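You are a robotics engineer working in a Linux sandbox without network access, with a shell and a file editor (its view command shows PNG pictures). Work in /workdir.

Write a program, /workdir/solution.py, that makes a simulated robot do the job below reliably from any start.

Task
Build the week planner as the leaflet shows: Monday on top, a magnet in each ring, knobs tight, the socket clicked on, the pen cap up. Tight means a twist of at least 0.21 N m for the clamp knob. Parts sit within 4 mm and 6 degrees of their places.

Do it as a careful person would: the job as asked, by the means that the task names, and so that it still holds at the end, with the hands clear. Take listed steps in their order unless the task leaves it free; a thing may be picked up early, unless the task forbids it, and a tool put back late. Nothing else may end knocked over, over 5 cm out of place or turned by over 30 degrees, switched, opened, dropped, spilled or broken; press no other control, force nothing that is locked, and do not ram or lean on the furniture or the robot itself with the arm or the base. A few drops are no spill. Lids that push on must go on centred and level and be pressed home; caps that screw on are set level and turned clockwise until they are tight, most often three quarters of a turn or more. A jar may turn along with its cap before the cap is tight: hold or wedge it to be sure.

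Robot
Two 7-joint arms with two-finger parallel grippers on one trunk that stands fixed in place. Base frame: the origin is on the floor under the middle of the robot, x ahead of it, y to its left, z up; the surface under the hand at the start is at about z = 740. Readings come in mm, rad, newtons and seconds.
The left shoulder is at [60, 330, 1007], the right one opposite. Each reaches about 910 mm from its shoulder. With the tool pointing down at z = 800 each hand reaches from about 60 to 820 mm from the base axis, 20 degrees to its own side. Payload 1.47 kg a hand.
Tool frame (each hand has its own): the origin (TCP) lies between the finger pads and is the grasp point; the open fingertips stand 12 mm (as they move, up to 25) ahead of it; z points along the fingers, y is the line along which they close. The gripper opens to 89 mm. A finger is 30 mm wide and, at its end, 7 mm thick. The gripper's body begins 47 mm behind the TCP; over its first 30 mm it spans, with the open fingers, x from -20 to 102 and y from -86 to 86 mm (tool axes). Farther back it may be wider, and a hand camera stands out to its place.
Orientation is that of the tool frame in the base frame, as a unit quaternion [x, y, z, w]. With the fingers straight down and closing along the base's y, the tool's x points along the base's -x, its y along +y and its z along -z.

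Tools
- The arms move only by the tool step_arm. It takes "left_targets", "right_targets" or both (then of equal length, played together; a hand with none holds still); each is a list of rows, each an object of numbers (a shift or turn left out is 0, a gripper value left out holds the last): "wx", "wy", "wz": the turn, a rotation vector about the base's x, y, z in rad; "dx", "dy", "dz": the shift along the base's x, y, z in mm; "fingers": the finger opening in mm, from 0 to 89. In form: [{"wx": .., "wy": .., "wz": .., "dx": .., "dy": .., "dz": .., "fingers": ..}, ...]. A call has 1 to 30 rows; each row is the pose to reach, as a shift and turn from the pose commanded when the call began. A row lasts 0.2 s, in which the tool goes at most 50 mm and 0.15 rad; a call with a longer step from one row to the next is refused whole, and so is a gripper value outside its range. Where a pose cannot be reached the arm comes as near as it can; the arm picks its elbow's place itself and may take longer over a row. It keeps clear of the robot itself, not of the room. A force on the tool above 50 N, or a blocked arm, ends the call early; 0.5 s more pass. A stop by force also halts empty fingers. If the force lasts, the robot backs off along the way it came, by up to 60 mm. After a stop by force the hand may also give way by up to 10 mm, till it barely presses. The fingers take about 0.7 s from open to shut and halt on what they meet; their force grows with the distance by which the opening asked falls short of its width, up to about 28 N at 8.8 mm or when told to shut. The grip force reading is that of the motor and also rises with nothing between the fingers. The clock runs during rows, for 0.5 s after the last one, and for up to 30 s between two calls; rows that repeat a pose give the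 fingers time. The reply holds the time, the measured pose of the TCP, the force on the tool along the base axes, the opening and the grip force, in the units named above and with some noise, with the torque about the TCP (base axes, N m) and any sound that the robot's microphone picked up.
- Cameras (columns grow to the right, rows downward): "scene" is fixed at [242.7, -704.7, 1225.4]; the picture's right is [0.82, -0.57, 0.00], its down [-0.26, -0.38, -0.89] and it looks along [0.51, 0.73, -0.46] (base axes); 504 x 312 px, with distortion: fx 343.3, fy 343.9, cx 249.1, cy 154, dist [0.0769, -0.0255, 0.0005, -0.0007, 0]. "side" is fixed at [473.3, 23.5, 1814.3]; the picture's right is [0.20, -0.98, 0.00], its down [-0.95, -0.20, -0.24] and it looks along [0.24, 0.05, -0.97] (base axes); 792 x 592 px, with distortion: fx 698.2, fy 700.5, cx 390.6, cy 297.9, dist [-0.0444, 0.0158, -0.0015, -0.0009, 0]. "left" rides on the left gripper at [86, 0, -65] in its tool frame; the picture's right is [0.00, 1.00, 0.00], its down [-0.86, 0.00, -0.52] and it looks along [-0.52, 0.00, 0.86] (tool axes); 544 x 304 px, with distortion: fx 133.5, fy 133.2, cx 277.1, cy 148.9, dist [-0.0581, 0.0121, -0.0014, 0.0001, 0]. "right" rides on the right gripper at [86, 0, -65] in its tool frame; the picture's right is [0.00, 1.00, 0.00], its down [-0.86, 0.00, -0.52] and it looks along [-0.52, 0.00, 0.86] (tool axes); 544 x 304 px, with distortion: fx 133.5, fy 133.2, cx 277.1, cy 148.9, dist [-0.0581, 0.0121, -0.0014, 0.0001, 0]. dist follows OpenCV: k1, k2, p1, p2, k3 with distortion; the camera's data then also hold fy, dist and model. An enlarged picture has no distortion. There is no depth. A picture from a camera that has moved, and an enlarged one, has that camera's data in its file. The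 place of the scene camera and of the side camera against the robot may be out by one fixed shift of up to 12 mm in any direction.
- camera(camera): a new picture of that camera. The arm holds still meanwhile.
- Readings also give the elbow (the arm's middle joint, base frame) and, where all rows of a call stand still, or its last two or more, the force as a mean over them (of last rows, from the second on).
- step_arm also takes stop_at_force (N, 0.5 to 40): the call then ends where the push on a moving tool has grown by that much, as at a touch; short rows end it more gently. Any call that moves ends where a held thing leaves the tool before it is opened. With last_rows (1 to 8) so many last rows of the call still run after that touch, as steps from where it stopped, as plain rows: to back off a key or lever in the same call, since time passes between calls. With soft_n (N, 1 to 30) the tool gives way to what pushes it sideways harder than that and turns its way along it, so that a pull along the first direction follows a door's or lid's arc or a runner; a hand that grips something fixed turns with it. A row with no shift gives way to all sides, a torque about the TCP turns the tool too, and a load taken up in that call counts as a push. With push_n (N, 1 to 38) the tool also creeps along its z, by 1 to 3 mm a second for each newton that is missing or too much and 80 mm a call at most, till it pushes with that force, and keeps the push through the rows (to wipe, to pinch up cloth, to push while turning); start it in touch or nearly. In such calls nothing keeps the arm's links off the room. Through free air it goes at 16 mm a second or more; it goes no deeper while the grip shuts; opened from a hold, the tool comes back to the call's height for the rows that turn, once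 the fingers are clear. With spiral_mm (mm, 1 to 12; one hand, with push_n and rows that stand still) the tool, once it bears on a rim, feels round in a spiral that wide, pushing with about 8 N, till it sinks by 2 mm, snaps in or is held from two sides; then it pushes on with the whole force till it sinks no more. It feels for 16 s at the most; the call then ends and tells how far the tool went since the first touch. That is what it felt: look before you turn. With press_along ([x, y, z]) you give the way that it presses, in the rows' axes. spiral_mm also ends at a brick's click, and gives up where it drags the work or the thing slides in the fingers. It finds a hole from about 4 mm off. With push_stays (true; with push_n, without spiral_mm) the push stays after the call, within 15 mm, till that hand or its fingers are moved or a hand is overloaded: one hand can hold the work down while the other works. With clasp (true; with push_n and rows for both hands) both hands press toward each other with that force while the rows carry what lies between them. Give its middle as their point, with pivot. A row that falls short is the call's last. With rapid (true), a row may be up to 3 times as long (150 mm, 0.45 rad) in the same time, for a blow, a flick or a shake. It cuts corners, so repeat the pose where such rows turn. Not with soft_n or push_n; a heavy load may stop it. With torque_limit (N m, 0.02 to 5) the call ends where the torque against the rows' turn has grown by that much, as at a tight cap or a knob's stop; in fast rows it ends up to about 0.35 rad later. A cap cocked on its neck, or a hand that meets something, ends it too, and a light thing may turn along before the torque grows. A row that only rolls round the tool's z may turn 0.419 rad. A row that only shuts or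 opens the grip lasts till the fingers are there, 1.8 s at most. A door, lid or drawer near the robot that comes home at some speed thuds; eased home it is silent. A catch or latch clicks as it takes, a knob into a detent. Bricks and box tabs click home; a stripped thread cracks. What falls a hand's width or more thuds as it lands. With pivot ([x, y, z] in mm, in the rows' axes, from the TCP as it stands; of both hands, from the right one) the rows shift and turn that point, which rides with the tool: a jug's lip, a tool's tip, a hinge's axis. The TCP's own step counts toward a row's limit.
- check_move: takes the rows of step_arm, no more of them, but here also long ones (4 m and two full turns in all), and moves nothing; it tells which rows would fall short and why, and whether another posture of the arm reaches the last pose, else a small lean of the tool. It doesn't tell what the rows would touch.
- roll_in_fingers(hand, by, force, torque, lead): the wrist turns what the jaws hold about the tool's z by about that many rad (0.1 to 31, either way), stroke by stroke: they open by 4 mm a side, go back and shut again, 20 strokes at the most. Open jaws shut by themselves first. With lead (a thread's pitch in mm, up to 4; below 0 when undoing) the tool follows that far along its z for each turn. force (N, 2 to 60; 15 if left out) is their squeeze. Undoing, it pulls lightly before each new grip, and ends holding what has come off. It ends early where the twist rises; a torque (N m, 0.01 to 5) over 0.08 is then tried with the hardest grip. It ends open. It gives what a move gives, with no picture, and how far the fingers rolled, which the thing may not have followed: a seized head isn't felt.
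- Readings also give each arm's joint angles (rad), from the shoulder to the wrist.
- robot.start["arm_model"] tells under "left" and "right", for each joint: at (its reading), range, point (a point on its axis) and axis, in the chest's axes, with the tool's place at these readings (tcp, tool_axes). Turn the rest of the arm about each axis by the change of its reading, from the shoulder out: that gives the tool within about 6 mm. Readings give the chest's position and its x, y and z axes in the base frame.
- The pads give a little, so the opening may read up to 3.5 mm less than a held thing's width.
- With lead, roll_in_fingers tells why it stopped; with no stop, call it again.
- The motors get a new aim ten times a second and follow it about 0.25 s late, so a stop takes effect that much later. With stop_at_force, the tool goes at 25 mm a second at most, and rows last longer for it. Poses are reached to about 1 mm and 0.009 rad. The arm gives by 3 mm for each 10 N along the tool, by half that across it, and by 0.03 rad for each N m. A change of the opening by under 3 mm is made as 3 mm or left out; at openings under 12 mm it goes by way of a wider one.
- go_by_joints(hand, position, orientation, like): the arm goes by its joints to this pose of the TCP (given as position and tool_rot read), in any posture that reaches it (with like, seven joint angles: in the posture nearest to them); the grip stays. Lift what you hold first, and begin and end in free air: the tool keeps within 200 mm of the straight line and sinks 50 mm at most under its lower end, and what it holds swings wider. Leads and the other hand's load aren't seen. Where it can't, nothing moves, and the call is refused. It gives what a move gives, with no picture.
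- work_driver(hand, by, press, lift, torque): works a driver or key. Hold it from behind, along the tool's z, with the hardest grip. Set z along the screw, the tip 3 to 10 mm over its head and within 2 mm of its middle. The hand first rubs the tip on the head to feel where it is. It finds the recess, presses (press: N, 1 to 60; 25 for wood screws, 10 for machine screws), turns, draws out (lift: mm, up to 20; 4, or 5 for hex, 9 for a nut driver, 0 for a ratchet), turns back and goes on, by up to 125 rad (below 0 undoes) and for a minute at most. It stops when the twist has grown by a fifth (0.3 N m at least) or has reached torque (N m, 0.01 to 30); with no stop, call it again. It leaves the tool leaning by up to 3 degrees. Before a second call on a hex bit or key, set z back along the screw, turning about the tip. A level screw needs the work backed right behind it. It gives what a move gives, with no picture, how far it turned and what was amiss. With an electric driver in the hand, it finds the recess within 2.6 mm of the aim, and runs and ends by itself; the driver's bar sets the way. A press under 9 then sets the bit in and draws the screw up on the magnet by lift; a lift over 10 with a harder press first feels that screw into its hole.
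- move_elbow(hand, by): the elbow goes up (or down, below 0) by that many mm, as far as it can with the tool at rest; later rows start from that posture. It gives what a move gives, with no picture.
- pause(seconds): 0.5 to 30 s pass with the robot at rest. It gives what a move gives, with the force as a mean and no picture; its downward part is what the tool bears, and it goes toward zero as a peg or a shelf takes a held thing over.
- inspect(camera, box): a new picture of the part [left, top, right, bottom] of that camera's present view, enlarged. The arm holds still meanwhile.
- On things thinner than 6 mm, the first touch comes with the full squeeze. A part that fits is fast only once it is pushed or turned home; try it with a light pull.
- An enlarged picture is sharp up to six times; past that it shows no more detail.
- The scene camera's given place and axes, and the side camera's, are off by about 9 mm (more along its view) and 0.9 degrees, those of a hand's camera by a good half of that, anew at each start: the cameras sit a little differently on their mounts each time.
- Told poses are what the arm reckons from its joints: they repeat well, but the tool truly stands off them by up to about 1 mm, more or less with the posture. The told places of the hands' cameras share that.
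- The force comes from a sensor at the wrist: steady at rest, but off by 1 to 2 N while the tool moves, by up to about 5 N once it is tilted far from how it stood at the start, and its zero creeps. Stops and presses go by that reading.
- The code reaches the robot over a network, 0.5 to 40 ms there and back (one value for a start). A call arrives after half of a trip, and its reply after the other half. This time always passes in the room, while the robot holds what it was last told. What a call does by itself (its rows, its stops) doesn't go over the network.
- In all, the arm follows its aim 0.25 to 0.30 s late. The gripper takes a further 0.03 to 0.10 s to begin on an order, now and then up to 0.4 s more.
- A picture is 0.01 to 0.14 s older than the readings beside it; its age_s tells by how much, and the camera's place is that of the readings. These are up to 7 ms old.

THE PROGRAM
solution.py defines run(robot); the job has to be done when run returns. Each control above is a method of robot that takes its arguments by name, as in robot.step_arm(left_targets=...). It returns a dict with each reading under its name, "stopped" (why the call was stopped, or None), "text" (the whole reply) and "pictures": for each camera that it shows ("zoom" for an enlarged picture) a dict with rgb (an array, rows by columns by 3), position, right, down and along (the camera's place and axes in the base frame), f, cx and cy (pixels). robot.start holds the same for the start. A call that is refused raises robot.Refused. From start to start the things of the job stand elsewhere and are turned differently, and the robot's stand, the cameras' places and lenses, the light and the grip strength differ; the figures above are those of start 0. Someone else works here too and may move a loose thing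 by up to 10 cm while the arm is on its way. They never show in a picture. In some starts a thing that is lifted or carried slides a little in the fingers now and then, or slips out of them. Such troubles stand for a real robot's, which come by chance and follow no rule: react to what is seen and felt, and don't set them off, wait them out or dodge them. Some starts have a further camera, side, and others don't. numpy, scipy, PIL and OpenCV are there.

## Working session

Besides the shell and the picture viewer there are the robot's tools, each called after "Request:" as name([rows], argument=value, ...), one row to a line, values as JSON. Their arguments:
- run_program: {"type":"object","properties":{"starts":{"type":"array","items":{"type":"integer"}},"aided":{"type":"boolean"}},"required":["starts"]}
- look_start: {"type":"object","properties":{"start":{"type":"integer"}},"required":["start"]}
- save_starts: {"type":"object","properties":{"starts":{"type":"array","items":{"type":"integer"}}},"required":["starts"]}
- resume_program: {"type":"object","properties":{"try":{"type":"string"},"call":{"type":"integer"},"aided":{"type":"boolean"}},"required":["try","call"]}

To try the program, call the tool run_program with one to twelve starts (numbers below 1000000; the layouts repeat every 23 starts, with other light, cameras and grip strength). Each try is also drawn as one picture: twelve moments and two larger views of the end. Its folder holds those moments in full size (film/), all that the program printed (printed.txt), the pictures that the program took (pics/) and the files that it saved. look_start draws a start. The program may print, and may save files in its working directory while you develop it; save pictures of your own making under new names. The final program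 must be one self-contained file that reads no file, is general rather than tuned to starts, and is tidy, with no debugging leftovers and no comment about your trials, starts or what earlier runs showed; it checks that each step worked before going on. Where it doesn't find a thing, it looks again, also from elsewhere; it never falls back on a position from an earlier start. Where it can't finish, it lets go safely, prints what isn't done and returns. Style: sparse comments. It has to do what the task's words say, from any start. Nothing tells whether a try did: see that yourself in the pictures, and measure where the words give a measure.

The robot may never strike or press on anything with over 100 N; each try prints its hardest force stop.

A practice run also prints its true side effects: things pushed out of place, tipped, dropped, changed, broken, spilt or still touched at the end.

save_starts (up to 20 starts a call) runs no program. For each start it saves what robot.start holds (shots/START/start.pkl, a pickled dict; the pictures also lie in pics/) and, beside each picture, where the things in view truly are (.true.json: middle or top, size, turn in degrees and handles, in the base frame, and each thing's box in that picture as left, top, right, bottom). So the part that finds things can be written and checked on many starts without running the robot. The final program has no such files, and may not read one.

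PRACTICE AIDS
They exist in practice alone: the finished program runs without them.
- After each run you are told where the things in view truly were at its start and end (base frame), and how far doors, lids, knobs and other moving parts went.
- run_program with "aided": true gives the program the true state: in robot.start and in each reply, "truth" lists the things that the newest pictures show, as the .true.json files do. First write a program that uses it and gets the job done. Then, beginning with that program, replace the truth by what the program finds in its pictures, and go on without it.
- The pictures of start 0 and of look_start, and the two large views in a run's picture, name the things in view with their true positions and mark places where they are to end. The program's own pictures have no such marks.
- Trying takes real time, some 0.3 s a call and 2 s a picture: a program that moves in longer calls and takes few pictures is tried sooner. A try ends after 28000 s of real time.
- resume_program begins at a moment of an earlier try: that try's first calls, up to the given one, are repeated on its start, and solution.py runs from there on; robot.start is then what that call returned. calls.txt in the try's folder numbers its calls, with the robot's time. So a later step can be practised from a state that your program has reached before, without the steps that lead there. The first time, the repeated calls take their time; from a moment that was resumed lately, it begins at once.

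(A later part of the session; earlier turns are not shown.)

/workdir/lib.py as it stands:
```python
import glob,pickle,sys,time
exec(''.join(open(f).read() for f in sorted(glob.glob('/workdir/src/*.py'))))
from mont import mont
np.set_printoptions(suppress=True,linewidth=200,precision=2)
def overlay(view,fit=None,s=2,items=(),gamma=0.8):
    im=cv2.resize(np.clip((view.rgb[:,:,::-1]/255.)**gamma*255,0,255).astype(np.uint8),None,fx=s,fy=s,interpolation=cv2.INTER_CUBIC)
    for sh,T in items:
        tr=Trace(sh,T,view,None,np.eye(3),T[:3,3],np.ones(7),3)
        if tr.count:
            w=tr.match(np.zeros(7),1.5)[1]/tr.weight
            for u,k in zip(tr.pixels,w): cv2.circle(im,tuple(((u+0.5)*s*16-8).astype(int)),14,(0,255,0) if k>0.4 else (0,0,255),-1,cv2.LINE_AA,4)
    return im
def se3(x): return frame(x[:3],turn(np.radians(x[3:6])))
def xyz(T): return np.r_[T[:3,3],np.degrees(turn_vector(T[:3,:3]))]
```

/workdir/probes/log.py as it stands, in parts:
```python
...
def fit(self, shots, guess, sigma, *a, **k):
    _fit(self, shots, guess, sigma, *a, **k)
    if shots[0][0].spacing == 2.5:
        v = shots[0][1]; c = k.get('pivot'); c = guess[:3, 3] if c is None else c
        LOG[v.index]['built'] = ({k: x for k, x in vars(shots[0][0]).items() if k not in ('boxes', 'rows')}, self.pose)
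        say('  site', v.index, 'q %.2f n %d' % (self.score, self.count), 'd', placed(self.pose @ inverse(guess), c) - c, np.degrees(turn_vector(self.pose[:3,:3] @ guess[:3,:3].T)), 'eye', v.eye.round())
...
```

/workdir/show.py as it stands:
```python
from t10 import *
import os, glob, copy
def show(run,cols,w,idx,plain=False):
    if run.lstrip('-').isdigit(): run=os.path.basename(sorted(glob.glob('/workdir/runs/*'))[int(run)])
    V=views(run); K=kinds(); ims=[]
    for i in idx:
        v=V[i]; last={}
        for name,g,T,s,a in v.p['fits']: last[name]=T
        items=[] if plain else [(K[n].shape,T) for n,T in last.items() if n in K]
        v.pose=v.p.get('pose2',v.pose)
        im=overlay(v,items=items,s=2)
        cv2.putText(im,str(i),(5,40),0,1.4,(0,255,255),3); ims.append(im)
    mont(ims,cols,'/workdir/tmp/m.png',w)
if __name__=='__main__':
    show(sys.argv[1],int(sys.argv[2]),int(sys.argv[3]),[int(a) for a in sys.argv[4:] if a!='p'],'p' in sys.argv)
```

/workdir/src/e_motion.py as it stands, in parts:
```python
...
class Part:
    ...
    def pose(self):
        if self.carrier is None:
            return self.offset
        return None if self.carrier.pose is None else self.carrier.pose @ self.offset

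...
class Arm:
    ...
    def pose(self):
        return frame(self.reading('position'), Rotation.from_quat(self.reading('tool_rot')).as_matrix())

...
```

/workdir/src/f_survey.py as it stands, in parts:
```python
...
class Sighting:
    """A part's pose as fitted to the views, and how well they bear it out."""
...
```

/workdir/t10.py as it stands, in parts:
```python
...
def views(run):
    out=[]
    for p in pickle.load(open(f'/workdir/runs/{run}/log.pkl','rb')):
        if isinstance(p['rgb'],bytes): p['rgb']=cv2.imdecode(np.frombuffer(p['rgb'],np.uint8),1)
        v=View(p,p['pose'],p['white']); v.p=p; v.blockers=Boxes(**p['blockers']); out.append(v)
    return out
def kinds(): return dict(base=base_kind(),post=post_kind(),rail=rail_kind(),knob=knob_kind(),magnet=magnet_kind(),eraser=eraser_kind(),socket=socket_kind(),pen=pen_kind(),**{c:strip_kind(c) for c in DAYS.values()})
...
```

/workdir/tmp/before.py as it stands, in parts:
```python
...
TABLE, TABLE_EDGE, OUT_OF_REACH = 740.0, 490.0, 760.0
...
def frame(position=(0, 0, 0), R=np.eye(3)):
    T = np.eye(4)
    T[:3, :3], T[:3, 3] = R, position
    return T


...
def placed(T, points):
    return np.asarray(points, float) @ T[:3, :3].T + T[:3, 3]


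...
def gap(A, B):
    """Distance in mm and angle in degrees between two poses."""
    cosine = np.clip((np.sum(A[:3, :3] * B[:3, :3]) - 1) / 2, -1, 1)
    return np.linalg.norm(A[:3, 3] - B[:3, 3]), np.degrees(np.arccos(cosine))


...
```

View /workdir/runs/079_start6007/film.png

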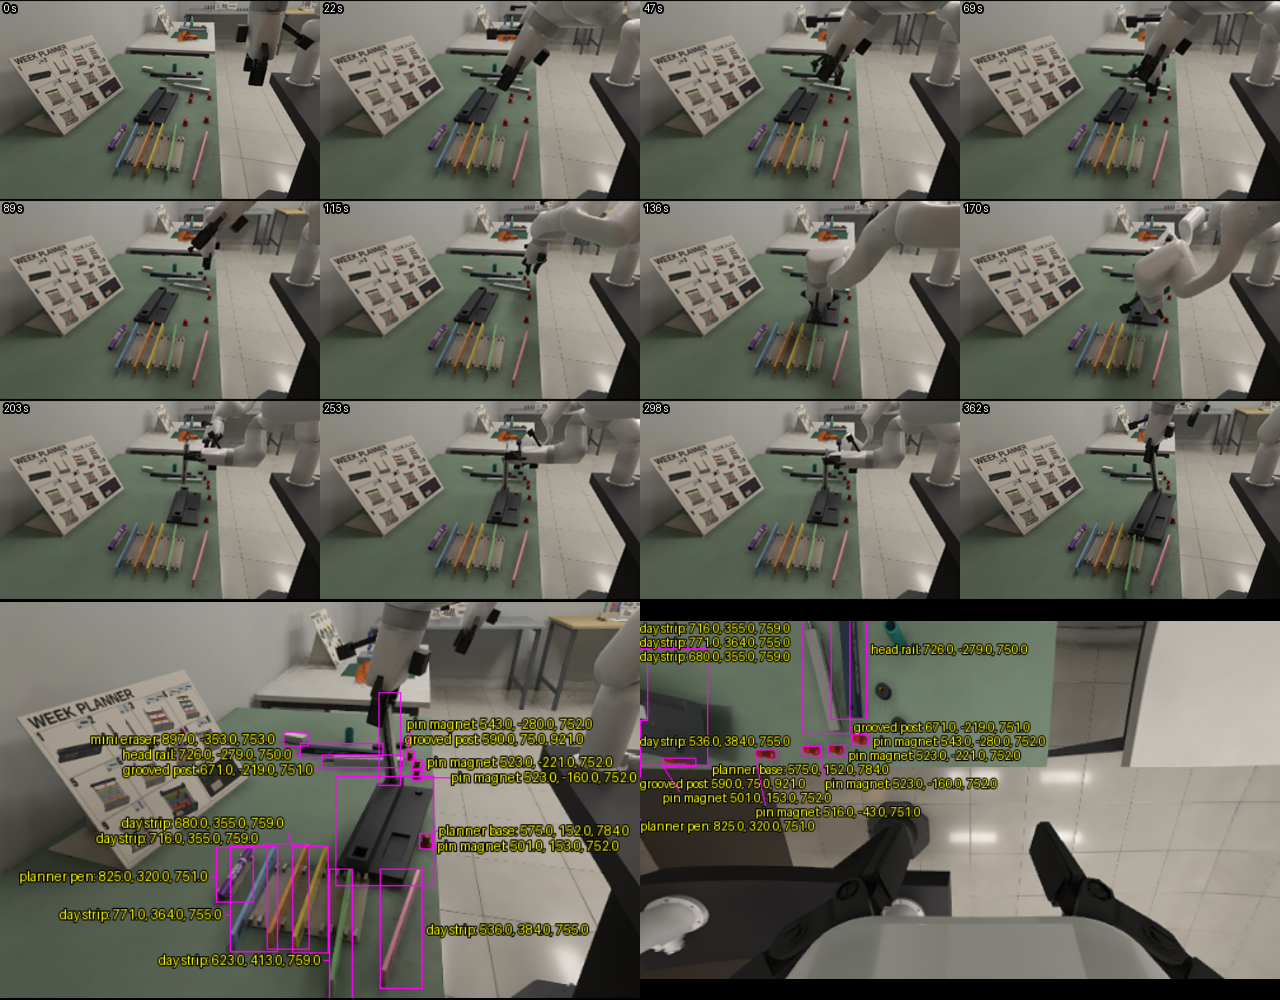

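```bash
cd /workdir && grep -n -A48 "^class Sighting" src/*.py | cut -d- -f3- ; sed -n '/STEP 2/,$p' runs/079_start6007/dev.txt | grep -v "see post" | cut -c1-200 | tail -n +22 | head -32; python3 show.py 079_start6007 2 700 42 43
```

```text
src/f_survey.py:96:class Sighting:
    """A part's pose as fitted to the views, and how well they bear it out."""

    def __init__(self, kind, guess, views, sigma, axes=np.eye(3), pivot=None):
        self.kind, self.views, self.frame = kind, views, (axes, pivot)
        self.mirrors = kind.finish == 'shiny' and placed(guess, kind.shape.middle)[2] > TABLE + 53
        colour = None if self.mirrors or kind.finish == 'two-tone' else kind.colour
        self.fit = Fit([(kind.shape, view) for view in views], guess, sigma, colour, axes, pivot)
        self.pose, self.quality, self.mismatch, self.marks = self.fit.pose, self.fit.score, 0.3, 0
        if not self.mirrors:
            self.quality *= min(1.0, 0.25 + 1.25 * kind.fill(self.pose, views))
            self.mismatch, self.marks = kind.mismatch(self.pose, views)

    def or_slid(self, sigma):
        """Tries a long part shifted along its length to where its colour ends."""
        pose = self.kind.slid(self.pose, self.views[0]) if self.kind.slender and not self.mirrors else self.pose
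        other = Sighting(self.kind, pose, self.views, sigma, *self.frame) if gap(pose, self.pose)[0] > 3 else self
        return other if other.quality > self.quality + 0.1 else self

    @property
    def merit(self):
        return self.quality - 0.6 * self.mismatch

    def best_lookalike(self, sigma, bias=0.04):
        """Tries the part turned over and round; the present pose stays unless another is clearly better."""
        others = [Sighting(self.kind, self.pose @ flip, self.views, sigma) for flip in self.kind.lookalikes[1:]]
        return max([self] + others, key=lambda sighting: sighting.merit + bias * (sighting is self))


def fallen_sighting(kind, guess, views, edge, random, supported):
    """The best sighting of a part that lies anyhow near the guess; of equals, one that lies level."""
    def best(guesses, sigma):
        for _ in range(2):
            found = max((Sighting(kind, T, views, sigma) for T in guesses), key=lambda s: s.quality - 0.3 * s.mirrors)
            guesses = [found.pose @ frame(shift * kind.long) for shift in (range(-80, 81, 8) if kind.slender else [0])]
        return found

    level, wide = (3, 3, 1, 0.3, 0.3, 3), (3, 3, 3, 4, 4, 4)
    poses = [guess] + [kind.outlined(guess @ flip, views, edge, random) for flip in kind.lookalikes[:2] * 2]
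    poses += [T @ kind.lookalikes[1] for T in poses if kind.round]
    lying, leaning = best([supported(kind, kind.settled(T)) for T in poses], level), best(poses, wide)
    lead = 0.06 if kind.slender else 0.12
    return (leaning if leaning.quality > lying.quality + lead else lying).best_lookalike(np.divide(level, 2))
[243]   site 47 q 0.73 n 112 d [-2.97  1.    1.13] [ 0.16  0.17 -0.44] eye [ 594. -289.  936.]
[243]   lined True true[ -2.2   0.2 -30.3] y90 t0 base true[-1.5  0.7 -0.1] y-91 t0
[262]   lower end [ 2.3 -1.4 33.1 -0.2  0.2 -0.1] F [ 0.2  0.7  4.2  0.1 -0.1  0. ] steps 18 maxlat 2.7 maxT 0.38 Fz 38:2 38:4 38:1 38:3 37:3 35:3 35:5 35:1 35:1 35:3 34:4 33:2 33:2 33:3 33:4
[264]   site 48 q 0.73 n 112 d [-2.09 -0.32  0.61] [ 0.15  0.14 -0.52] eye [ 593. -289.  936.]
[264]   lined True true[ -2.8  -0.2 -30.8] y89 t1 base true[-1.5 -0.3 -0.1] y-91 t0
[277]   lower end [-4.1  0.9 32.6  0.1  0.6 -0. ] F [-0.3 -0.2  4.7  0.2 -0.  -0.1] steps 12 maxlat 2.1 maxT 0.23 Fz 38:3 36:3 36:3 34:3 33:3 33:4 33:3 33:5 33:3 33:5
[279]   site 49 q 0.73 n 112 d [-2.6  -0.18  0.62] [ 0.15  0.18 -0.59] eye [ 593. -289.  936.]
[279]   lined True true[ -3.   -0.2 -30.9] y90 t1 base true[-2.5 -0.3 -0.1] y-91 t0
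[287]   lower end [-1.3  1.1 43.5  0.2  0.2 -0. ] F [ 0.   0.5  1.8  0.  -0.5 -0. ] steps 7 maxlat 1.3 maxT 0.46 Fz 43:1 44:2 44:2 44:2 44:2
[289]   site 50 q 0.43 n 114 d [-1.88 -2.8  -1.2 ] [0.15 0.14 0.14] eye [ 594. -289.  935.]
[289]   lined True true[ -2.2  -1.6 -32.1] y89 t2 base true[-3.5 -8.3  5.9] y-91 t3
[297]   lower end [-1.1  0.6 42.2  0.1  0.   0.4] F [ 0.2 -1.1  5.   0.4 -0.1 -0. ] steps 7 maxlat 3.8 maxT 0.51 Fz 39:5 40:5 41:5 42:7 42:5
[298] TROUBLE the post does not go in
[299]   ~ step_arm stopped in row 7 (left hand): the force on the tool passed its limit at 72 N (the readings are from after the stop); the commanded pose is now the measured one
[299] TROUBLE the left arm was stopped on its way
[300]   ~ step_arm stopped in row 5 (left hand): the force on the tool passed its limit at 66 N (the readings are from after the stop); the commanded pose is now the measured one
[300] TROUBLE the left arm was stopped on its way
[301]   ~ step_arm stopped in row 5 (left hand): the force on the tool passed its limit at 62 N (the readings are from after the stop); the commanded pose is now the measured one
[301] TROUBLE the left arm was stopped on its way
[302]   ~ step_arm stopped in row 4 (left hand): the force on the tool passed its limit at 70 N (the readings are from after the stop); the commanded pose is now the measured one
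[302] TROUBLE the left arm was stopped on its way
[303]   ~ step_arm stopped in row 4 (left hand): the force on the tool passed its limit at 61 N (the readings are from after the stop); the commanded pose is now the measured one
[303] TROUBLE the left arm was stopped on its way
[304]   ~ step_arm stopped in row 4 (left hand): the force on the tool passed its limit at 70 N (the readings are from after the stop); the commanded pose is now the measured one
[304] TROUBLE the left arm was stopped on its way
[305]   ~ step_arm stopped in row 4 (left hand): the force on the tool passed its limit at 62 N (the readings are from after the stop); the commanded pose is now the measured one
[305] TROUBLE the left arm was stopped on its way
[306]   ~ step_arm stopped in row 4 (left hand): the force on the tool passed its limit at 62 N (the readings are from after the stop); the commanded pose is now the measured one
[306] TROUBLE the left arm was stopped on its way
[307]   ~ step_arm stopped in row 4 (left hand): the force on the tool passed its limit at 70 N (the readings are from after the stop); the commanded pose is now the measured one
[307] TROUBLE the left arm was stopped on its way
[308]   ~ step_arm stopped in row 4 (left hand): the force on the tool passed its limit at 55 N (the readings are from after the stop); the commanded pose is now the measured one
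```

View /workdir/tmp/m.png

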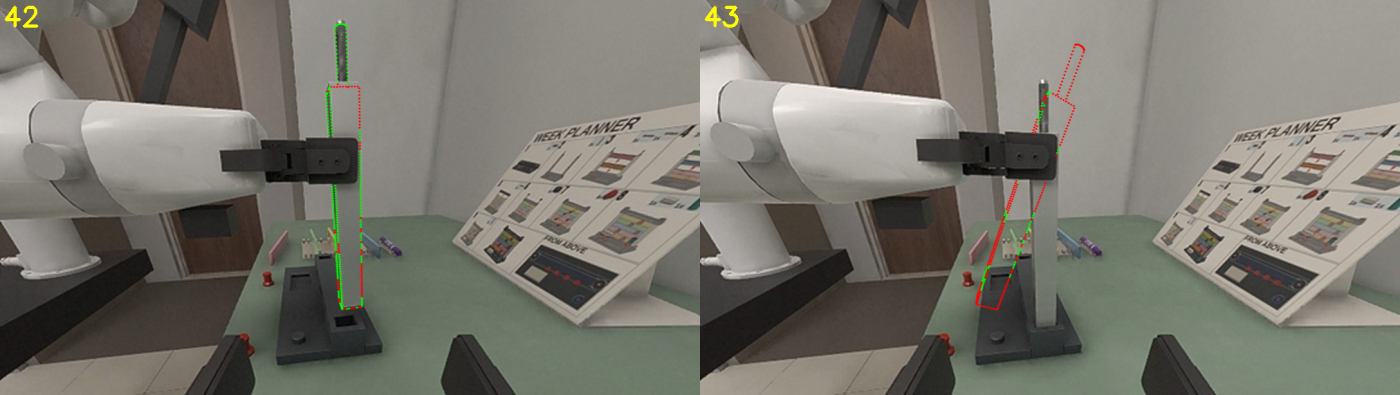

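```bash
cd /workdir && grep -l "log.pkl" *.py | tr '\n' ' '; cat t65.py | head -30 | cut -c1-200; cat show.py | cut -c1-200 | head -20
```

```text
core0.py dev.py dims.py mont.py solution.py t10.py t68.py """flat strip landings"""
from chaos import *
import copy
def trial(n):
    r=RNG[0]=np.random.default_rng(n); lay=n%23; level=int(r.integers(5))
    job=setup(lay); room=job.room
    job.park(room.right)
    if lay not in CACHE:
        job.place_base(); job.stand_clear(); CACHE[lay]=[p.pose for p in room.parts]
    for p,T in zip(room.parts,CACHE[lay]): p.put(T)
    job.reserved=Boxes.spanning([(-150,150),(-75,200),(0,40)]).at(job.base.pose)
    for p,s in zip(job.posts,(1,-1)): p.put(job.site(s*HOLE_X,RIDGE_Y,POST_FOOT,about(Z,90+90*s)),job.base)
    for l in range(level): job.strips[l].put(job.site(0,RIDGE_Y,RIDGE_TOP+30*l),job.base)
    part=job.strips[level]; others=room.clutter([part]); k=part.kind
    r=np.random.default_rng(n+1000)
    while True:
        T=k.resting([Y,-Y][r.integers(2)],r.uniform(540,810),r.uniform(0,330),-90+r.normal()*15)
        if k.shape.boxes.at(T).clearance(others)>1 and placed(T,k.shape.corners)[:,0].min()>490: break
    part.put(T); EV.clear(); t0=time.time(); ok='OK'; room.robot.takes=0
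    try: job.slide_strip(level)
    except Trouble as e:
        try: job.recover(); job.slide_strip(level)
        except Trouble as e: ok='FAIL'
    print(n,ok,'L',level,'base',job.base.pose[:2,3].round(),placed(T,k.shape.middle)[:2].round(),round(heading(T[:3,0])),'takes',room.robot.takes,*dict.fromkeys(EV),'%.0fs'%(time.time()-t0),flush=True
CACHE={}
import chaos; Handler.take=chaos._take2; Handler.look_in_hand=nop; Handler.drag=dry._drag if 'v' not in sys.argv else Handler.drag
for n in sys.argv[1:]:
    if n.isdigit(): trial(int(n))
from t10 import *
import os, glob, copy
def show(run,cols,w,idx,plain=False):
    if run.lstrip('-').isdigit(): run=os.path.basename(sorted(glob.glob('/workdir/runs/*'))[int(run)])
    V=views(run); K=kinds(); ims=[]
    for i in idx:
        v=V[i]; last={}
        for name,g,T,s,a in v.p['fits']: last[name]=T
        items=[] if plain else [(K[n].shape,T) for n,T in last.items() if n in K]
        v.pose=v.p.get('pose2',v.pose)
        im=overlay(v,items=items,s=2)
        cv2.putText(im,str(i),(5,40),0,1.4,(0,255,255),3); ims.append(im)
    mont(ims,cols,'/workdir/tmp/m.png',w)
if __name__=='__main__':
    show(sys.argv[1],int(sys.argv[2]),int(sys.argv[3]),[int(a) for a in sys.argv[4:] if a!='p'],'p' in sys.argv)
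```

```bash
cd /workdir && sed -n '/^class View/,$p' src/c_vision.py
```

```text
class View:
    """An undistorted picture, with the camera's pose and the boxes that stand in its way."""

    def __init__(self, picture, pose, white):
        self.rgb, self.pose, self.white, self.blockers = picture['rgb'], pose, white, Boxes.join([])
        self.f, self.centre = picture['f'], np.array([picture['cx'], picture['cy']])
        self.size = np.array(self.rgb.shape[1::-1])
        self.image = cv2.GaussianBlur(self.rgb.astype(np.float32), (0, 0), 0.6)
        self.tones, self.shade = {}, 1.0

    @property
    def eye(self):
        return self.pose[:3, 3]

    def project(self, points):
        local = (points - self.eye) @ self.pose[:3, :3]
        return local[..., :2] / np.maximum(local[..., 2:], 1e-3) * self.f + self.centre

    def rays(self, pixels):
        flat = (np.asarray(pixels, float) - self.centre) / self.f
        return np.concatenate([flat, np.ones_like(flat[..., :1])], -1) @ self.pose[:3, :3].T

    def on_level(self, pixels, z):
        rays = self.rays(pixels)
        return self.eye + rays * (z - self.eye[2]) / np.minimum(rays[..., 2:], -1e-3)

    def inside(self, pixels, border=3):
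        return np.all((pixels >= border) & (pixels < self.size - border), -1)

    def sees(self, points):
        return self.inside(self.project(points)) & ~self.blockers.hide(points, self.eye, 0.3)

    def clear_at(self, z, edge=0.0):
        """A mask of the pixels through which this level is in sight, against the table beyond its edge."""
        pixels = np.stack(np.meshgrid(*(np.arange(2, size, 4) for size in self.size)), -1)
        clear = self.sees(self.on_level(pixels.reshape(-1, 2), z)).reshape(pixels.shape[:2])
        clear &= self.on_level(pixels, TABLE)[..., 0] > edge
        return cv2.resize(clear.astype(np.float32), tuple(self.size.tolist()))

    def block(self, boxes):
        self.blockers = boxes.only(boxes.distances(self.eye[None])[:, 0] > 25)
        return self

    def values(self, image, points):
        return sample(image, self.project(points)[None])[0]

    def tone(self, colour):
        """How well each pixel matches the named colour, from 0 to 1."""
        if colour not in self.tones:
            self.tones[colour] = colour_match(self.image / self.white, colour, self.shade)
        return self.tones[colour]


def sample(image, pixels):
    pixels = pixels.astype(np.float32)
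    return cv2.remap(image, pixels[..., 0], pixels[..., 1], cv2.INTER_LINEAR, borderMode=cv2.BORDER_REPLICATE)


class Trace:
    """The edges that a view should show of a shape, and the edges that it does show across them."""

    def __init__(self, shape, T, view, colour, axes, pivot, sigma, reach=None):
        eye = placed(inverse(T), view.eye)
        sight = unit(eye - shape.points)
        a, b = np.sum(sight * shape.n1, 1), np.sum(sight * shape.n2, 1)
        outline = (a > 0) != (b > 0)
        points = placed(T, shape.points)
        index = np.nonzero(np.where(shape.smooth, outline, np.maximum(a, b) > 0.03))[0]
        index = index[view.sees(points[index])]
        index = index[~hidden(shape.points[index], eye, shape.solids, -0.25)]
        index = index[::1 + len(index) // 600]
        self.count = len(index)
        if not self.count:
            return
        points, R = points[index], T[:3, :3]
        self.pixels = pixels = view.project(points)
        along = view.project(points + 0.1 * shape.tangents[index] @ R.T) - pixels
        self.weight = np.minimum(np.linalg.norm(along, axis=1) * 10 * shape.spacing / 2.5, 1)
        along = unit(along)
        across = np.c_[-along[:, 1], along[:, 0]]
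        outward = view.project(points + 0.1 * (shape.n1 + shape.n2)[index] @ R.T) - pixels
        across *= np.where(np.sum(outward * across, 1) < 0, -1, 1)[:, None]
        motions = [np.broadcast_to(axis, points.shape) for axis in axes.T]
        motions += [np.cross(axis, points - pivot) * np.pi / 180 for axis in axes.T]
        rates = [np.sum((view.project(points + 0.01 * m) - pixels) * across, 1) * 100 for m in motions]
        self.rates = np.stack(rates + [outline[index] * view.f / ((points - view.eye) @ view.pose[:3, 2])], 1)
        if reach is None:
            reach = np.clip(3 * np.percentile(np.linalg.norm(self.rates * sigma, axis=1), 90), 4, 60)
        self.reach = reach = int(np.ceil(reach))
        steps = np.arange(-reach - 1, reach + 1.1, 0.5)
        grid = pixels[:, None] + steps[:, None] * across[:, None]
        profile = sum(sample(view.image, grid + k * along[:, None]) for k in (-1.5, 0, 1.5)) / 3
        faint = 0.03 * np.linalg.norm(profile[:, 2:-2], axis=2) + 2.5
        slope = np.linalg.norm(profile[:, 2:] - profile[:, :-2], axis=2)
        left, middle, right = slope[:, :-2], slope[:, 1:-1], slope[:, 2:]
        self.offsets = steps[2:-2] + 0.25 * (left - right) / np.minimum(left - 2 * middle + right, -1e-6)
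        self.peaks = ((middle >= left) & (middle > right)) * middle ** 2 / (middle ** 2 + faint ** 2)
        if colour:
            grid, doubt = grid[:, 2:-2], 0.25 if colour == 'light' else 0.5
            inner, outer = (sample(view.tone(colour), grid + k * across[:, None]) for k in (-2, 2))
            self.peaks *= np.where(outline[index, None], (0.15 + 0.85 * inner) * (1 - doubt * outer),
                                   0.15 + 0.55 * np.maximum(inner, outer))

    def votes(self, moves, slack):
        spread = maximum_filter1d(self.peaks, 1 + 4 * int(slack), axis=1)
        spread = cv2.blur(spread, (1 + 2 * int(slack), 1)) * (self.weight * self.stake)[:, None]
        column = np.clip(np.rint((moves @ self.rates.T + self.reach) * 2), 0, 4 * self.reach).astype(int)
        return spread[np.arange(self.count), column].sum(1)

    def match(self, move, slack):
        error = self.offsets - (self.rates @ move)[:, None]
        strength = self.peaks / (1 + (error / slack) ** 2) ** 2
        rows, best = np.arange(self.count), strength.argmax(1)
        return self.offsets[rows, best], strength[rows, best] * self.weight


class Fit:
    """The pose near a guess at which a shape's edges lie on the edges in the views.

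    shots pairs the shape with each view. sigma tells how far the guess may be out: along the axes in mm,
    then about them in degrees. A seventh unknown lets the whole outline look a little fat or thin.
    """

    def __init__(self, shots, guess, sigma, colour=None, axes=np.eye(3), pivot=None):
        self.sigma = sigma = np.maximum(np.r_[sigma, 0.2], 1e-3)
        self.pose, self.score, self.count, self.spread = guess, 0.0, 0, sigma
        pivot = placed(guess, shots[0][0].middle) if pivot is None else pivot
        total = np.zeros(7)
        for reach, slacks in ((None, (2, 1.5, 1)), (5, (2, 1, 0.7)), (3, (0.7, 0.5, 0.5))):
            traces = [Trace(shape, self.pose, view, colour, axes, pivot, sigma, reach) for shape, view in shots]
            self.traces = traces = [trace for trace in traces if trace.count]
            self.count = sum(trace.weight.sum() for trace in traces)
            if self.count < 4:
                self.score = 0.0
                return
            self.share_out()
            starts = self.search() if reach is None else [np.zeros(7)]
            move = max((self.descend(start, total, slacks) for start in starts), key=lambda r: r[0])[1]
            self.pose = shifted(turned(self.pose, turn(axes @ np.radians(move[3:6])), pivot), axes @ move[:3])
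            pivot, total = pivot + axes @ move[:3], np.r_[(total + move)[:6], 0]
        self.score = sum(trace.match(move, 1.5)[1] @ trace.stake for trace in traces) / self.count

    def share_out(self):
        """Gives more say to edges that alone fix a direction, such as the ends of a long part."""
        H = np.diag(self.sigma ** -2.0) + sum(t.rates.T @ (t.rates * t.weight[:, None]) for t in self.traces)
        levers = [np.sum(t.rates @ np.linalg.inv(H) * t.rates, 1) for t in self.traces]
        mean = sum(lever @ t.weight for lever, t in zip(levers, self.traces)) / self.count
        for lever, trace in zip(levers, self.traces):
            trace.stake = 0.5 + 0.5 * lever / mean

    def search(self):
        random = np.random.default_rng(0)
        moves = np.vstack([np.zeros(7), random.normal(size=(1500, 7)) * self.sigma * 1.2])
        slack = max(1, max(trace.reach for trace in self.traces) // 10)
        for scale in (0.3, 0.12, 0):
            votes = sum(trace.votes(moves, slack) for trace in self.traces) / self.count
            best = moves[np.argsort(0.003 * np.sum((moves / self.sigma) ** 2, 1) - votes)[:12]]
            moves = np.vstack([best, np.repeat(best, 50, 0) + random.normal(size=(600, 7)) * self.sigma * scale])
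            slack = max(1, slack // 2)
        return np.vstack([best[:3], np.zeros(7)])

    def descend(self, move, total, slacks):
        for slack in np.repeat(slacks, 2):
            H, g, support = np.diag(self.sigma ** -2.0), -total / self.sigma ** 2, 0
            for trace in self.traces:
                offsets, weights = trace.match(move, slack)
                H = H + 2 * trace.rates.T @ (trace.rates * weights[:, None])
                g = g + 2 * trace.rates.T @ (weights * offsets)
                support += weights @ trace.stake
            move = np.linalg.solve(H, g)
        self.spread = np.sqrt(np.diag(np.linalg.inv(H)))
        return support / self.count - 0.003 * np.sum(((total + move) / self.sigma) ** 2), move
```

```bash
cd /workdir && cat t10.py | cut -c1-220 | head -24; cat > t71.py <<'EOF'
"""lengthwise quality profile of held posts"""
from t10 import *
import os,glob
K=kinds(); kind=K['post']; S=np.arange(-77,78,7)
for run in sys.argv[1:]:
    V=views(run)
    for i,v in enumerate(V):
        f=[x for x in v.p['fits'] if x[0]=='post' and x[3] is not None]
        if not f: continue
        name,g,T,sigma,a=f[0]
        if placed(g,kind.shape.middle)[2]<TABLE+53: continue
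        tag={3:'line',0.5:'hand',1.5:'first' if sigma[1]<1 else 'over'}.get(sigma[0])
        if tag in (None,'first'): continue
        if tag=='hand': name,g,T,sigma,a=f[1]
        v.pose=v.p.get('pose2',v.pose)
        s0=Sighting(kind,g,[v],sigma,*a)
        R=[Sighting(kind,s0.pose@frame(d*kind.long),[v],sigma,*a) for d in S]
        far=[(r.quality,d,r.fit.count) for r,d in zip(R,S) if gap(r.pose,s0.pose)[0]>4]
        q,d,n=max(far); print(run,i,tag,'q0 %.2f n %d'%(s0.quality,s0.fit.count),'best other %.2f at %d n %d'%(q,d,n),'lead %.2f'%(q-s0.quality),'median other %.2f'%np.median([x[0] for x in far]),flush=True)
EOF
export OMP_NUM_THREADS=1 OPENBLAS_NUM_THREADS=1; time (ls runs | grep -E "^(079_start6|076_)" | xargs -P2 -n1 timeout 250 python3 t71.py > tmp/t71.txt 2>&1); grep 6007 tmp/t71.txt; for t in line hand over; do echo $t $(grep -c " $t " tmp/t71.txt); grep " $t " tmp/t71.txt | grep -v 6007 | sort -k16 -g -r | head -4; done
```

```text
from lib import *
def views(run):
    out=[]
    for p in pickle.load(open(f'/workdir/runs/{run}/log.pkl','rb')):
        if isinstance(p['rgb'],bytes): p['rgb']=cv2.imdecode(np.frombuffer(p['rgb'],np.uint8),1)
        v=View(p,p['pose'],p['white']); v.p=p; v.blockers=Boxes(**p['blockers']); out.append(v)
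    return out
def kinds(): return dict(base=base_kind(),post=post_kind(),rail=rail_kind(),knob=knob_kind(),magnet=magnet_kind(),eraser=eraser_kind(),socket=socket_kind(),pen=pen_kind(),**{c:strip_kind(c) for c in DAYS.values()})
def calib(V):
    mount=V[0].p['mount']; shots=[(finger_outline(v.p['w']),v) for v in V]
    for sigma in ((4, 4, 7, 0.6, 0.6, 0.6), (1, 1, 1.5, 0.4, 0.4, 0.4)):
        for _,v in shots: v.pose=mount; v.blockers=Boxes.join([])
        fit=Fit(shots,np.eye(4),sigma,axes=mount[:3,:3],pivot=mount[:3,3]); mount=inverse(fit.pose)@mount
    for v in V: v.pose=mount
    return mount,fit
if __name__=='__main__':
    L=views('011_start4'); ims=[]
    for i in (0,4,7,10):
        m,f=calib(L[i:i+3]); print(f.score,xyz(inverse(L[0 if i==0 else 4].p['mount'])@m)); ims+=[overlay(v,items=[(finger_outline(v.p['w']),np.eye(4))],s=1,gamma=0.6) for v in L[i:i+3]]
    mont(ims,3,'tmp/m.png',480)
079_start6007 36 hand q0 0.91 n 126 best other 0.64 at 14 n 141 lead -0.27 median other 0.54
079_start6007 37 hand q0 0.80 n 117 best other 0.69 at -7 n 129 lead -0.11 median other 0.53
079_start6007 38 over q0 0.63 n 213 best other 0.52 at 7 n 217 lead -0.12 median other 0.43
079_start6007 40 hand q0 0.65 n 180 best other 0.54 at -14 n 186 lead -0.11 median other 0.37
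079_start6007 41 hand q0 0.64 n 172 best other 0.52 at -14 n 189 lead -0.12 median other 0.36
079_start6007 42 line q0 0.70 n 234 best other 0.66 at -63 n 133 lead -0.04 median other 0.48
079_start6007 43 line q0 0.39 n 233 best other 0.81 at -35 n 183 lead 0.42 median other 0.40
079_start6007 44 line q0 0.39 n 234 best other 0.83 at -35 n 183 lead 0.44 median other 0.40
079_start6007 45 line q0 0.40 n 232 best other 0.82 at -35 n 182 lead 0.42 median other 0.43
079_start6007 46 line q0 0.40 n 233 best other 0.82 at -35 n 186 lead 0.43 median other 0.43
079_start6007 47 line q0 0.40 n 233 best other 0.82 at -35 n 186 lead 0.42 median other 0.42
079_start6007 48 line q0 0.39 n 235 best other 0.82 at -35 n 187 lead 0.43 median other 0.41
079_start6007 49 line q0 0.40 n 233 best other 0.83 at -35 n 186 lead 0.43 median other 0.39
079_start6007 50 line q0 0.40 n 239 best other 0.80 at -35 n 190 lead 0.40 median other 0.50
line 55
079_start6006 49 line q0 0.29 n 176 best other 0.58 at -56 n 117 lead 0.28 median other 0.50
079_start6006 48 line q0 0.51 n 183 best other 0.67 at -70 n 113 lead 0.16 median other 0.50
076_start4013 37 line q0 0.73 n 233 best other 0.75 at -70 n 143 lead 0.02 median other 0.52
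076_start4011 72 line q0 0.64 n 232 best other 0.65 at -63 n 135 lead 0.01 median other 0.45
hand 132
079_start6006 60 hand q0 0.73 n 130 best other 0.86 at 7 n 119 lead 0.13 median other 0.71
079_start6005 65 hand q0 0.71 n 146 best other 0.82 at 14 n 133 lead 0.11 median other 0.66
079_start6021 62 hand q0 0.82 n 164 best other 0.86 at 7 n 164 lead 0.05 median other 0.61
079_start6002 52 hand q0 0.74 n 137 best other 0.78 at 7 n 138 lead 0.04 median other 0.57
over 22
076_start5 28 over q0 0.55 n 203 best other 0.61 at 7 n 208 lead 0.06 median other 0.34
079_start6021 59 over q0 0.69 n 199 best other 0.66 at -7 n 196 lead -0.03 median other 0.54
076_start4017 28 over q0 0.68 n 215 best other 0.62 at 7 n 218 lead -0.05 median other 0.46
079_start6016 33 over q0 0.69 n 178 best other 0.63 at -7 n 176 lead -0.06 median other 0.49
real	1m15.302s
user	2m12.417s
sys	0m10.245s
```

```bash
cd /workdir && grep -A14 "site 48 " runs/079_start6006/dev.txt | cut -c1-170 | grep -v "q 0.[012]" ; grep " line " tmp/t71.txt | grep -v 6007 | awk '{printf "%s/%s@%s ",$5,$10,$12}'; python3 show.py 079_start6006 2 700 48 49 p
```

```text
[169]   site 48 q 0.87 n 307 d [ 1.05  0.28 -0.55] [ 0.03  0.07 -0.02] eye [398. -72. 936.]
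[169]   see post [48] q 0.51 s 0.51 n 181 mm 0.30 d [-0.06  0.54 -0.45] [-0.69  0.04 -0.01]
[169]   lined True true[ -0.3  -4.3 -31.6] y180 t172 base true[-0.4  0.3 -0.2] y-90 t0
[181]   lower end [-1.4 -0.8 31.4 -0.2  0.5 -0. ] F [ 0.3 -0.3  5.7  0.   0.   0. ] steps 11 maxlat 0.9 maxT 0.18 Fz 31:2 31:3 31:6
[183]   site 49 q 0.87 n 307 d [ 1.14  0.33 -0.65] [0.13 0.07 0.09] eye [398. -72. 936.]
[183]   see post [49] q 0.53 s 0.53 n 180 mm 0.30 d [-0.06 -0.74  5.31] [-1.46  0.02  0.  ]
[183]   lined False true[  0.4  -6.2 -33.5] y180 t171 base true[-0.4  0.3 -0.2] y-90 t0
[192]   see post [50] q 0.61 s 0.61 n 105 mm 0.30 d [-0.14 -0.23 -0.26] [-0.01 -0.31 -0.06]
[197]   see post [51] q 0.81 s 0.81 n 157 mm 0.52 d [ 0.29 -0.13  0.  ] [-0.   -0.1  -0.73]
[197]   see post [51] q 0.81 s 0.81 n 158 mm 0.51 d [-12.21   0.19  -0.92] [0.   0.   0.01]
[197]   see post [51] q 0.51 s 0.51 n 188 mm 1.00 d [-1.43  0.02  0.01] [-0.   -0.02  0.  ]
[197]   see post [51] q 0.83 s 0.83 n 154 mm 0.50 d [-0.03  0.   -0.01] [-0.   -0.02 -0.  ]
[197]   see post [51] q 0.50 s 0.50 n 196 mm 1.00 d [-1.54  0.02 -0.  ] [-0.   -0.02  0.01]
[197]   see post [51] q 0.54 s 0.54 n 285 mm 0.49 d [-0.03  0.   -0.01] [-0.   -0.02 -0.  ]
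0.72/0.61@-63 0.69/0.53@14 0.74/0.66@-56 0.71/0.54@14 0.73/0.71@-63 0.64/0.60@-70 0.74/0.61@-77 0.67/0.49@14 0.66/0.57@-14 0.79/0.65@-77 0.77/0.75@-77 0.79/0.60@14 0.64/0.65@-63 0.58/0.44@-77 0.73/0.75@-70 0.67/0.61@-7 0.68/0.56@-70 0.75/0.57@14 0.59/0.54@-70 0.72/0.54@14 0.63/0.61@-70 0.71/0.67@-63 0.71/0.64@-77 0.71/0.69@-70 0.73/0.70@-63 0.76/0.57@14 0.70/0.57@-14 0.77/0.62@-70 0.76/0.67@-77 0.77/0.59@14 0.77/0.58@14 0.72/0.65@-70 0.63/0.46@14 0.51/0.67@-70 0.29/0.58@-56 0.73/0.65@-14 0.73/0.63@-7 0.76/0.62@-14 0.81/0.77@-70 0.64/0.50@14 0.64/0.56@-7 0.66/0.52@-70 0.73/0.57@-77 0.66/0.53@-70 0.76/0.58@14 0.60/0.55@-7 
```

View /workdir/tmp/m.png

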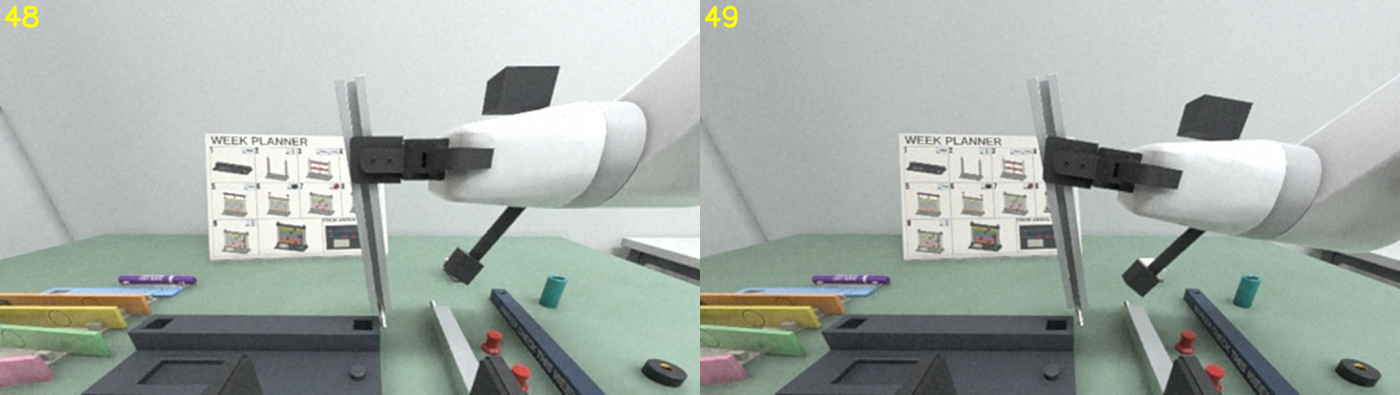

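```bash
cd /workdir && grep -m1 found runs/079_start6006/dev.txt | cut -c1-140; sed -n '/STEP 2/,/STEP 3/p' runs/079_start6006/dev.txt | grep -v "^\[[0-9]*\] handover" | cut -c1-175 | head -62; grep -n -A22 "^def post_kind" src/d_kit.py; sed -n 25,39p src/d_kit.py
```

```text
[32] found 8 13 46.9 base [717  74 761]; head [ 642 -276  750]; post [ 634 -171  751]; post [ 603 -126  751]; Frid [716 364 759]; Thur [569 
[146] STEP 2 the right post t 184 real 211
[146] TAKE post right c4.8 h[-17.   0. 135.] o27 [ 578 -128  768] z[-0.  0. -1.] x[ 1.  0. -0.] -> [636 -81 881] z[ 0.  1. -0.] x[ 0. -0. -1.]
[153]   see post [44] q 0.78 s 0.78 n 178 mm 0.27 d [-0.04 -0.84 -0.04] [ 0.    0.01 -0.12]
[153]   see post [44] q 0.78 s 0.78 n 178 mm 0.27 d [ 7.55  0.31 -0.41] [ 0.   -0.02  0.  ]
[157]   see post [45] q 0.73 s 0.73 n 126 mm 0.50 d [ 0.06  0.07 -0.02] [ 0.01  0.09 -0.22]
[159]   see post [46] q 0.79 s 0.79 n 126 mm 0.30 d [-0.03 -0.05  0.03] [-0.01  0.04  0.01]
[159]   see post [46] q 0.78 s 0.78 n 127 mm 0.30 d [ 0.36 -0.02  0.11] [-0.01  0.16 -0.01]
[159]   held 22.0 true[34.4  1.5 -0.1] y-88 t90
[163]   see post [47] q 0.27 s 0.27 n 135 mm 0.30 d [ 0.14 -0.11 -0.02] [-0.06 -0.02 -0.02]
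[163]   see post [47] q 0.75 s 0.75 n 111 mm 0.30 d [ 0.01 -4.31 -1.73] [-6.96 -0.08 -0.  ]
[169]   site 48 q 0.87 n 307 d [ 1.05  0.28 -0.55] [ 0.03  0.07 -0.02] eye [398. -72. 936.]
[169]   see post [48] q 0.51 s 0.51 n 181 mm 0.30 d [-0.06  0.54 -0.45] [-0.69  0.04 -0.01]
[169]   lined True true[ -0.3  -4.3 -31.6] y180 t172 base true[-0.4  0.3 -0.2] y-90 t0
[181]   lower end [-1.4 -0.8 31.4 -0.2  0.5 -0. ] F [ 0.3 -0.3  5.7  0.   0.   0. ] steps 11 maxlat 0.9 maxT 0.18 Fz 31:2 31:3 31:6
[183]   site 49 q 0.87 n 307 d [ 1.14  0.33 -0.65] [0.13 0.07 0.09] eye [398. -72. 936.]
[183]   see post [49] q 0.29 s 0.29 n 176 mm 0.30 d [-0.03 -3.61 -5.51] [-6.18  0.05 -0.03]
[183]   see post [49] q 0.53 s 0.53 n 180 mm 0.30 d [-0.06 -0.74  5.31] [-1.46  0.02  0.  ]
[183]   lined False true[  0.4  -6.2 -33.5] y180 t171 base true[-0.4  0.3 -0.2] y-90 t0
[192]   see post [50] q 0.61 s 0.61 n 105 mm 0.30 d [-0.14 -0.23 -0.26] [-0.01 -0.31 -0.06]
[197]   see post [51] q 0.81 s 0.81 n 157 mm 0.52 d [ 0.29 -0.13  0.  ] [-0.   -0.1  -0.73]
[197]   see post [51] q 0.81 s 0.81 n 158 mm 0.51 d [-12.21   0.19  -0.92] [0.   0.   0.01]
[197]   see post [51] q 0.51 s 0.51 n 188 mm 1.00 d [-1.43  0.02  0.01] [-0.   -0.02  0.  ]
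[197]   see post [51] q 0.83 s 0.83 n 154 mm 0.50 d [-0.03  0.   -0.01] [-0.   -0.02 -0.  ]
[197]   see post [51] q 0.50 s 0.50 n 196 mm 1.00 d [-1.54  0.02 -0.  ] [-0.   -0.02  0.01]
[197]   see post [51] q 0.54 s 0.54 n 285 mm 0.49 d [-0.03  0.   -0.01] [-0.   -0.02 -0.  ]
[197]   see post [51] q 0.34 s 0.34 n 317 mm 0.99 d [-1.36  0.02  0.01] [-0.   -0.02  0.  ]
[197]   see post [51] q 0.83 s 0.83 n 154 mm 0.50 d [-0.04  0.   -0.01] [-0.   -0.02 -0.  ]
[197]   see post [51] q 0.50 s 0.50 n 195 mm 0.98 d [-1.27  0.02 -0.01] [ 0.   -0.02  0.  ]
[197]   see post [51] q 0.93 s 0.93 n 140 mm 0.08 d [ 0.25 -0.    0.02] [-0.   -0.03 -0.  ]
[197]   see post [51] q 0.93 s 0.93 n 140 mm 0.14 d [ 0.25 -0.    0.02] [-0.   -0.03 -0.  ]
[197]   see post [51] q 0.58 s 0.58 n 273 mm 0.10 d [ 0.26 -0.    0.02] [-0.   -0.03 -0.  ]
[197]   see post [51] q 0.93 s 0.93 n 140 mm 0.06 d [ 0.25 -0.    0.02] [-0.   -0.03 -0.  ]
[197] TROUBLE the post lies another way round
[212] TAKE post right c5.1 h[  0. -17.  85.] o42 [ 609 -170  768] z[-0.  0. -1.] x[ 1. -0. -0.] -> [600 -25 890] z[ 0.15  0.95 -0.29] x[-0.4  0.3  0.8]
[216]   see post [58] q 0.86 s 0.86 n 181 mm 0.02 d [ 1.06 -0.86  0.8 ] [ 0.    0.07 -0.1 ]
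[220]   see post [59] q 0.85 s 0.85 n 128 mm 0.00 d [-0.17  0.15 -0.23] [ 0.02  0.13 -0.14]
[222]   see post [60] q 0.86 s 0.86 n 122 mm 0.30 d [-0.07 -0.03 -0.07] [-0.    0.04 -0.01]
[222]   see post [60] q 0.73 s 0.73 n 130 mm 0.30 d [-2.24 -0.   -0.66] [-0.01 -0.11 -0.  ]
[222]   held 22.0 true[-0.5 -0.4 -0.5] y-91 t90
[228]   see post [61] q 0.84 s 0.84 n 131 mm 0.30 d [-0.01  0.31 -0.14] [-0.21  0.06 -0.11]
[228]   see post [61] q 0.86 s 0.86 n 130 mm 0.30 d [-0.45  1.48  0.82] [-0.73  0.05 -0.38]
[228] TAKE post left c6.0 h[  0.  15. 144.] o42 [580  25 930] z[ 0.08 -0.98 -0.17] x[-0.4 -0.2  0.9] -> [621 -63 890] z[ 0.87 -0.   -0.5 ] x[0.5 0.  0.9]
[233]   see post [62] q 0.64 s 0.64 n 203 mm 0.30 d [-0.28  0.87 -0.53] [-0.05  0.18 -0.1 ]
[237]   see post [63] q 0.62 s 0.62 n 147 mm 0.30 d [-0.15 -0.23  0.34] [-0.05  0.02 -0.01]
[245]   see post [64] q 0.59 s 0.59 n 147 mm 0.30 d [-0.06  0.03 -0.01] [0.02 0.01 0.01]
[245]   see post [64] q 0.59 s 0.59 n 147 mm 0.30 d [-0.05  0.03 -0.04] [0.04 0.   0.01]
[245]   held 22.0 true[ 0.1 -0.1 -0.3] y0 t32
[249]   see post [65] q 0.54 s 0.54 n 147 mm 0.30 d [-0.08  0.13 -0.05] [0.01 0.02 0.03]
[249]   see post [65] q 0.55 s 0.55 n 147 mm 0.30 d [-0.11  0.13  0.03] [0.02 0.03 0.03]
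[253]   site 66 q 0.75 n 113 d [-0.23 -0.27 -0.71] [0.02 0.07 0.13] eye [ 595. -298.  936.]
[253]   see post [66] q 0.73 s 0.73 n 223 mm 0.30 d [-0.03  0.02 -0.53] [ 0.01  0.03 -0.01]
[253]   lined True true[-0.4 -0.8  0.2] y90 t0 base true[-0.4  0.3 -0.2] y-90 t0
[276]   lower end [ 0.1 -0.3 -0.3 -0.2 -0.  -0.1] F [-0.3 -0.1  5.7  0.1  0.1  0.1] steps 22 maxlat 0.6 maxT 0.10 Fz -0:1 -0:4 -0:6
[279]   site 67 q 0.78 n 118 d [-0.28 -0.34 -0.9 ] [0.01 0.07 0.16] eye [ 594. -298.  936.]
[279]   see post [67] q 0.72 s 0.72 n 203 mm 0.30 d [-0.12  0.21  0.8 ] [-0.36  0.11  0.2 ]
[279]   CONFIRM post true[-0.3  0.2 -0.6] y90 t0 base true[-0.4  0.3 -0.2] y-90 t0
[279] STEP 3 the left post t 340 real 369
[1367] STEP 20 the eraser t 1945 real 2093
[1367] relay eraser right c7.3 h[10.  0. 33.] o53 [ 870 -247  773] z[ 0.5   0.02 -0.87] x[-0.9 -0.  -0.5] -> [ 532 -160  773] z[ 0.5  -0.   -0.87] x[-0.9  0.  -0.5] + left c7.
[1367] TAKE eraser right c7.3 h[10.  0. 33.] o53 [ 870 -247  773] z[ 0.5   0.02 -0.87] x[-0.9 -0.  -0.5] -> [ 532 -160  773] z[ 0.5  -0.   -0.87] x[-0.9  0.  -0.5]
[1374]   see eraser [229] q 0.71 s 0.71 n 162 mm 0.00 d [ 2.77 -1.18 -0.77] [ 0.    0.03 -0.46]
[1378]   see eraser [230] q 0.60 s 0.60 n 119 mm 0.00 d [ 0.83  0.12 -1.09] [-0.12  0.3   0.07]
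166:def post_kind():
167-    shape = Shape().box((-10.9, 10.9), (-10.9, 10.9), (0, POST_BODY))
168-    shape.cone((3.7, 3.7), (POST_BODY, POST_LENGTH - 0.4), (HOLE_X - STUD_X, 0), (False, True))
169-    for y in (-3.7, 3.7):
170-        shape.line((10.9, y, 0), (10.9, y, POST_BODY), X, X)
171-        for z, normal in ((0, -Z), (POST_BODY, Z)):
172-            shape.line((10.9, y, z), (2.5, y, z), normal, normal)
173-    kind = Kind(shape, 'light', [Y], rolls=4, finish='shiny')
174-    kind.lookalikes += [flip @ frame((POST_LENGTH - POST_BODY) * Z) for flip in kind.lookalikes[1::2]]
175-    kind.mark((-5.5, -3.5), (-1, 1), (194, 215), None, 'grey')
176-    kind.mark((3, 7), (-1, 1), (196, 215), None, 'grey', 0).mark((-7, 7), (-7, 7), (5, 25), None, 'grey')
177-    for axis in (X, Y):
178-        kind.pinch(axis, 22, [(0, 0, z) for z in (85, 110, 135)], np.cross(axis, Z), 180, (7, 2))
179-        kind.pinch(axis, 22, [(0, 0, 170)], -Z, 30, (6,))
180-    return kind
181-
182-
183-def strip_kind(colour):
184-    kind = Kind(Shape(3).box((-111.6, 111.6), (-3, 3), (0.3, 29.6)), colour, [Z, Y])
185-    for x, normal in itertools.product((-1, 1), (-Y, Y)):
186-        kind.mark(sorted((97 * x, 78 * x)), 3 * normal[[1, 1]], (9, 21), normal, 'print', x < 0 and normal[1] < 0)
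187-    kind.pinch(Y, 6, [(x, 0, 24) for x in range(-90, 91, 15)], -Z, 30, (8, 3), 0, (15, 30))
188-    kind.pinch(Y, 6, [(x, 0, 6) for x in range(-90, 91, 30)], Z, 30, (6,), 1.0, (15, 30))
class Kind:
    """What a sort of part looks like, how it can lie on the table and how it can be held."""

    def __init__(self, shape, colour, ups, round_=False, rolls=2, symmetry=1, finish='plain', cradle=0.0):
        self.shape, self.colour, self.round, self.finish = shape.done(), colour, round_, finish
        self.holds, self.marks, self.ups, self.cradle = [], [], [unit(np.array(up, float)) for up in ups], cradle
        self.long = long = Z if round_ else np.eye(3)[np.argmax(shape.high - shape.low)]
        self.slender = (shape.high - shape.low) @ long > 5 * np.median(shape.high - shape.low)
        across = X if long[2] else Z
        self.lookalikes = [turned(np.eye(4), about(across, flip) @ about(long, roll), shape.middle)
                           for roll in np.arange(0, 360, 360 / rolls) for flip in (0, 180)]
        self.spins = [frame(R=about(Z, angle)) for angle in np.arange(0, 360, 360 / (24 if round_ else symmetry))]
        cloud = np.random.default_rng(0).uniform(shape.low, shape.high, (400, 3))
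        self.inner = cloud[np.any([(cloud @ n.T < d - 1).all(1) for n, d in shape.solids], 0)][:80]
```

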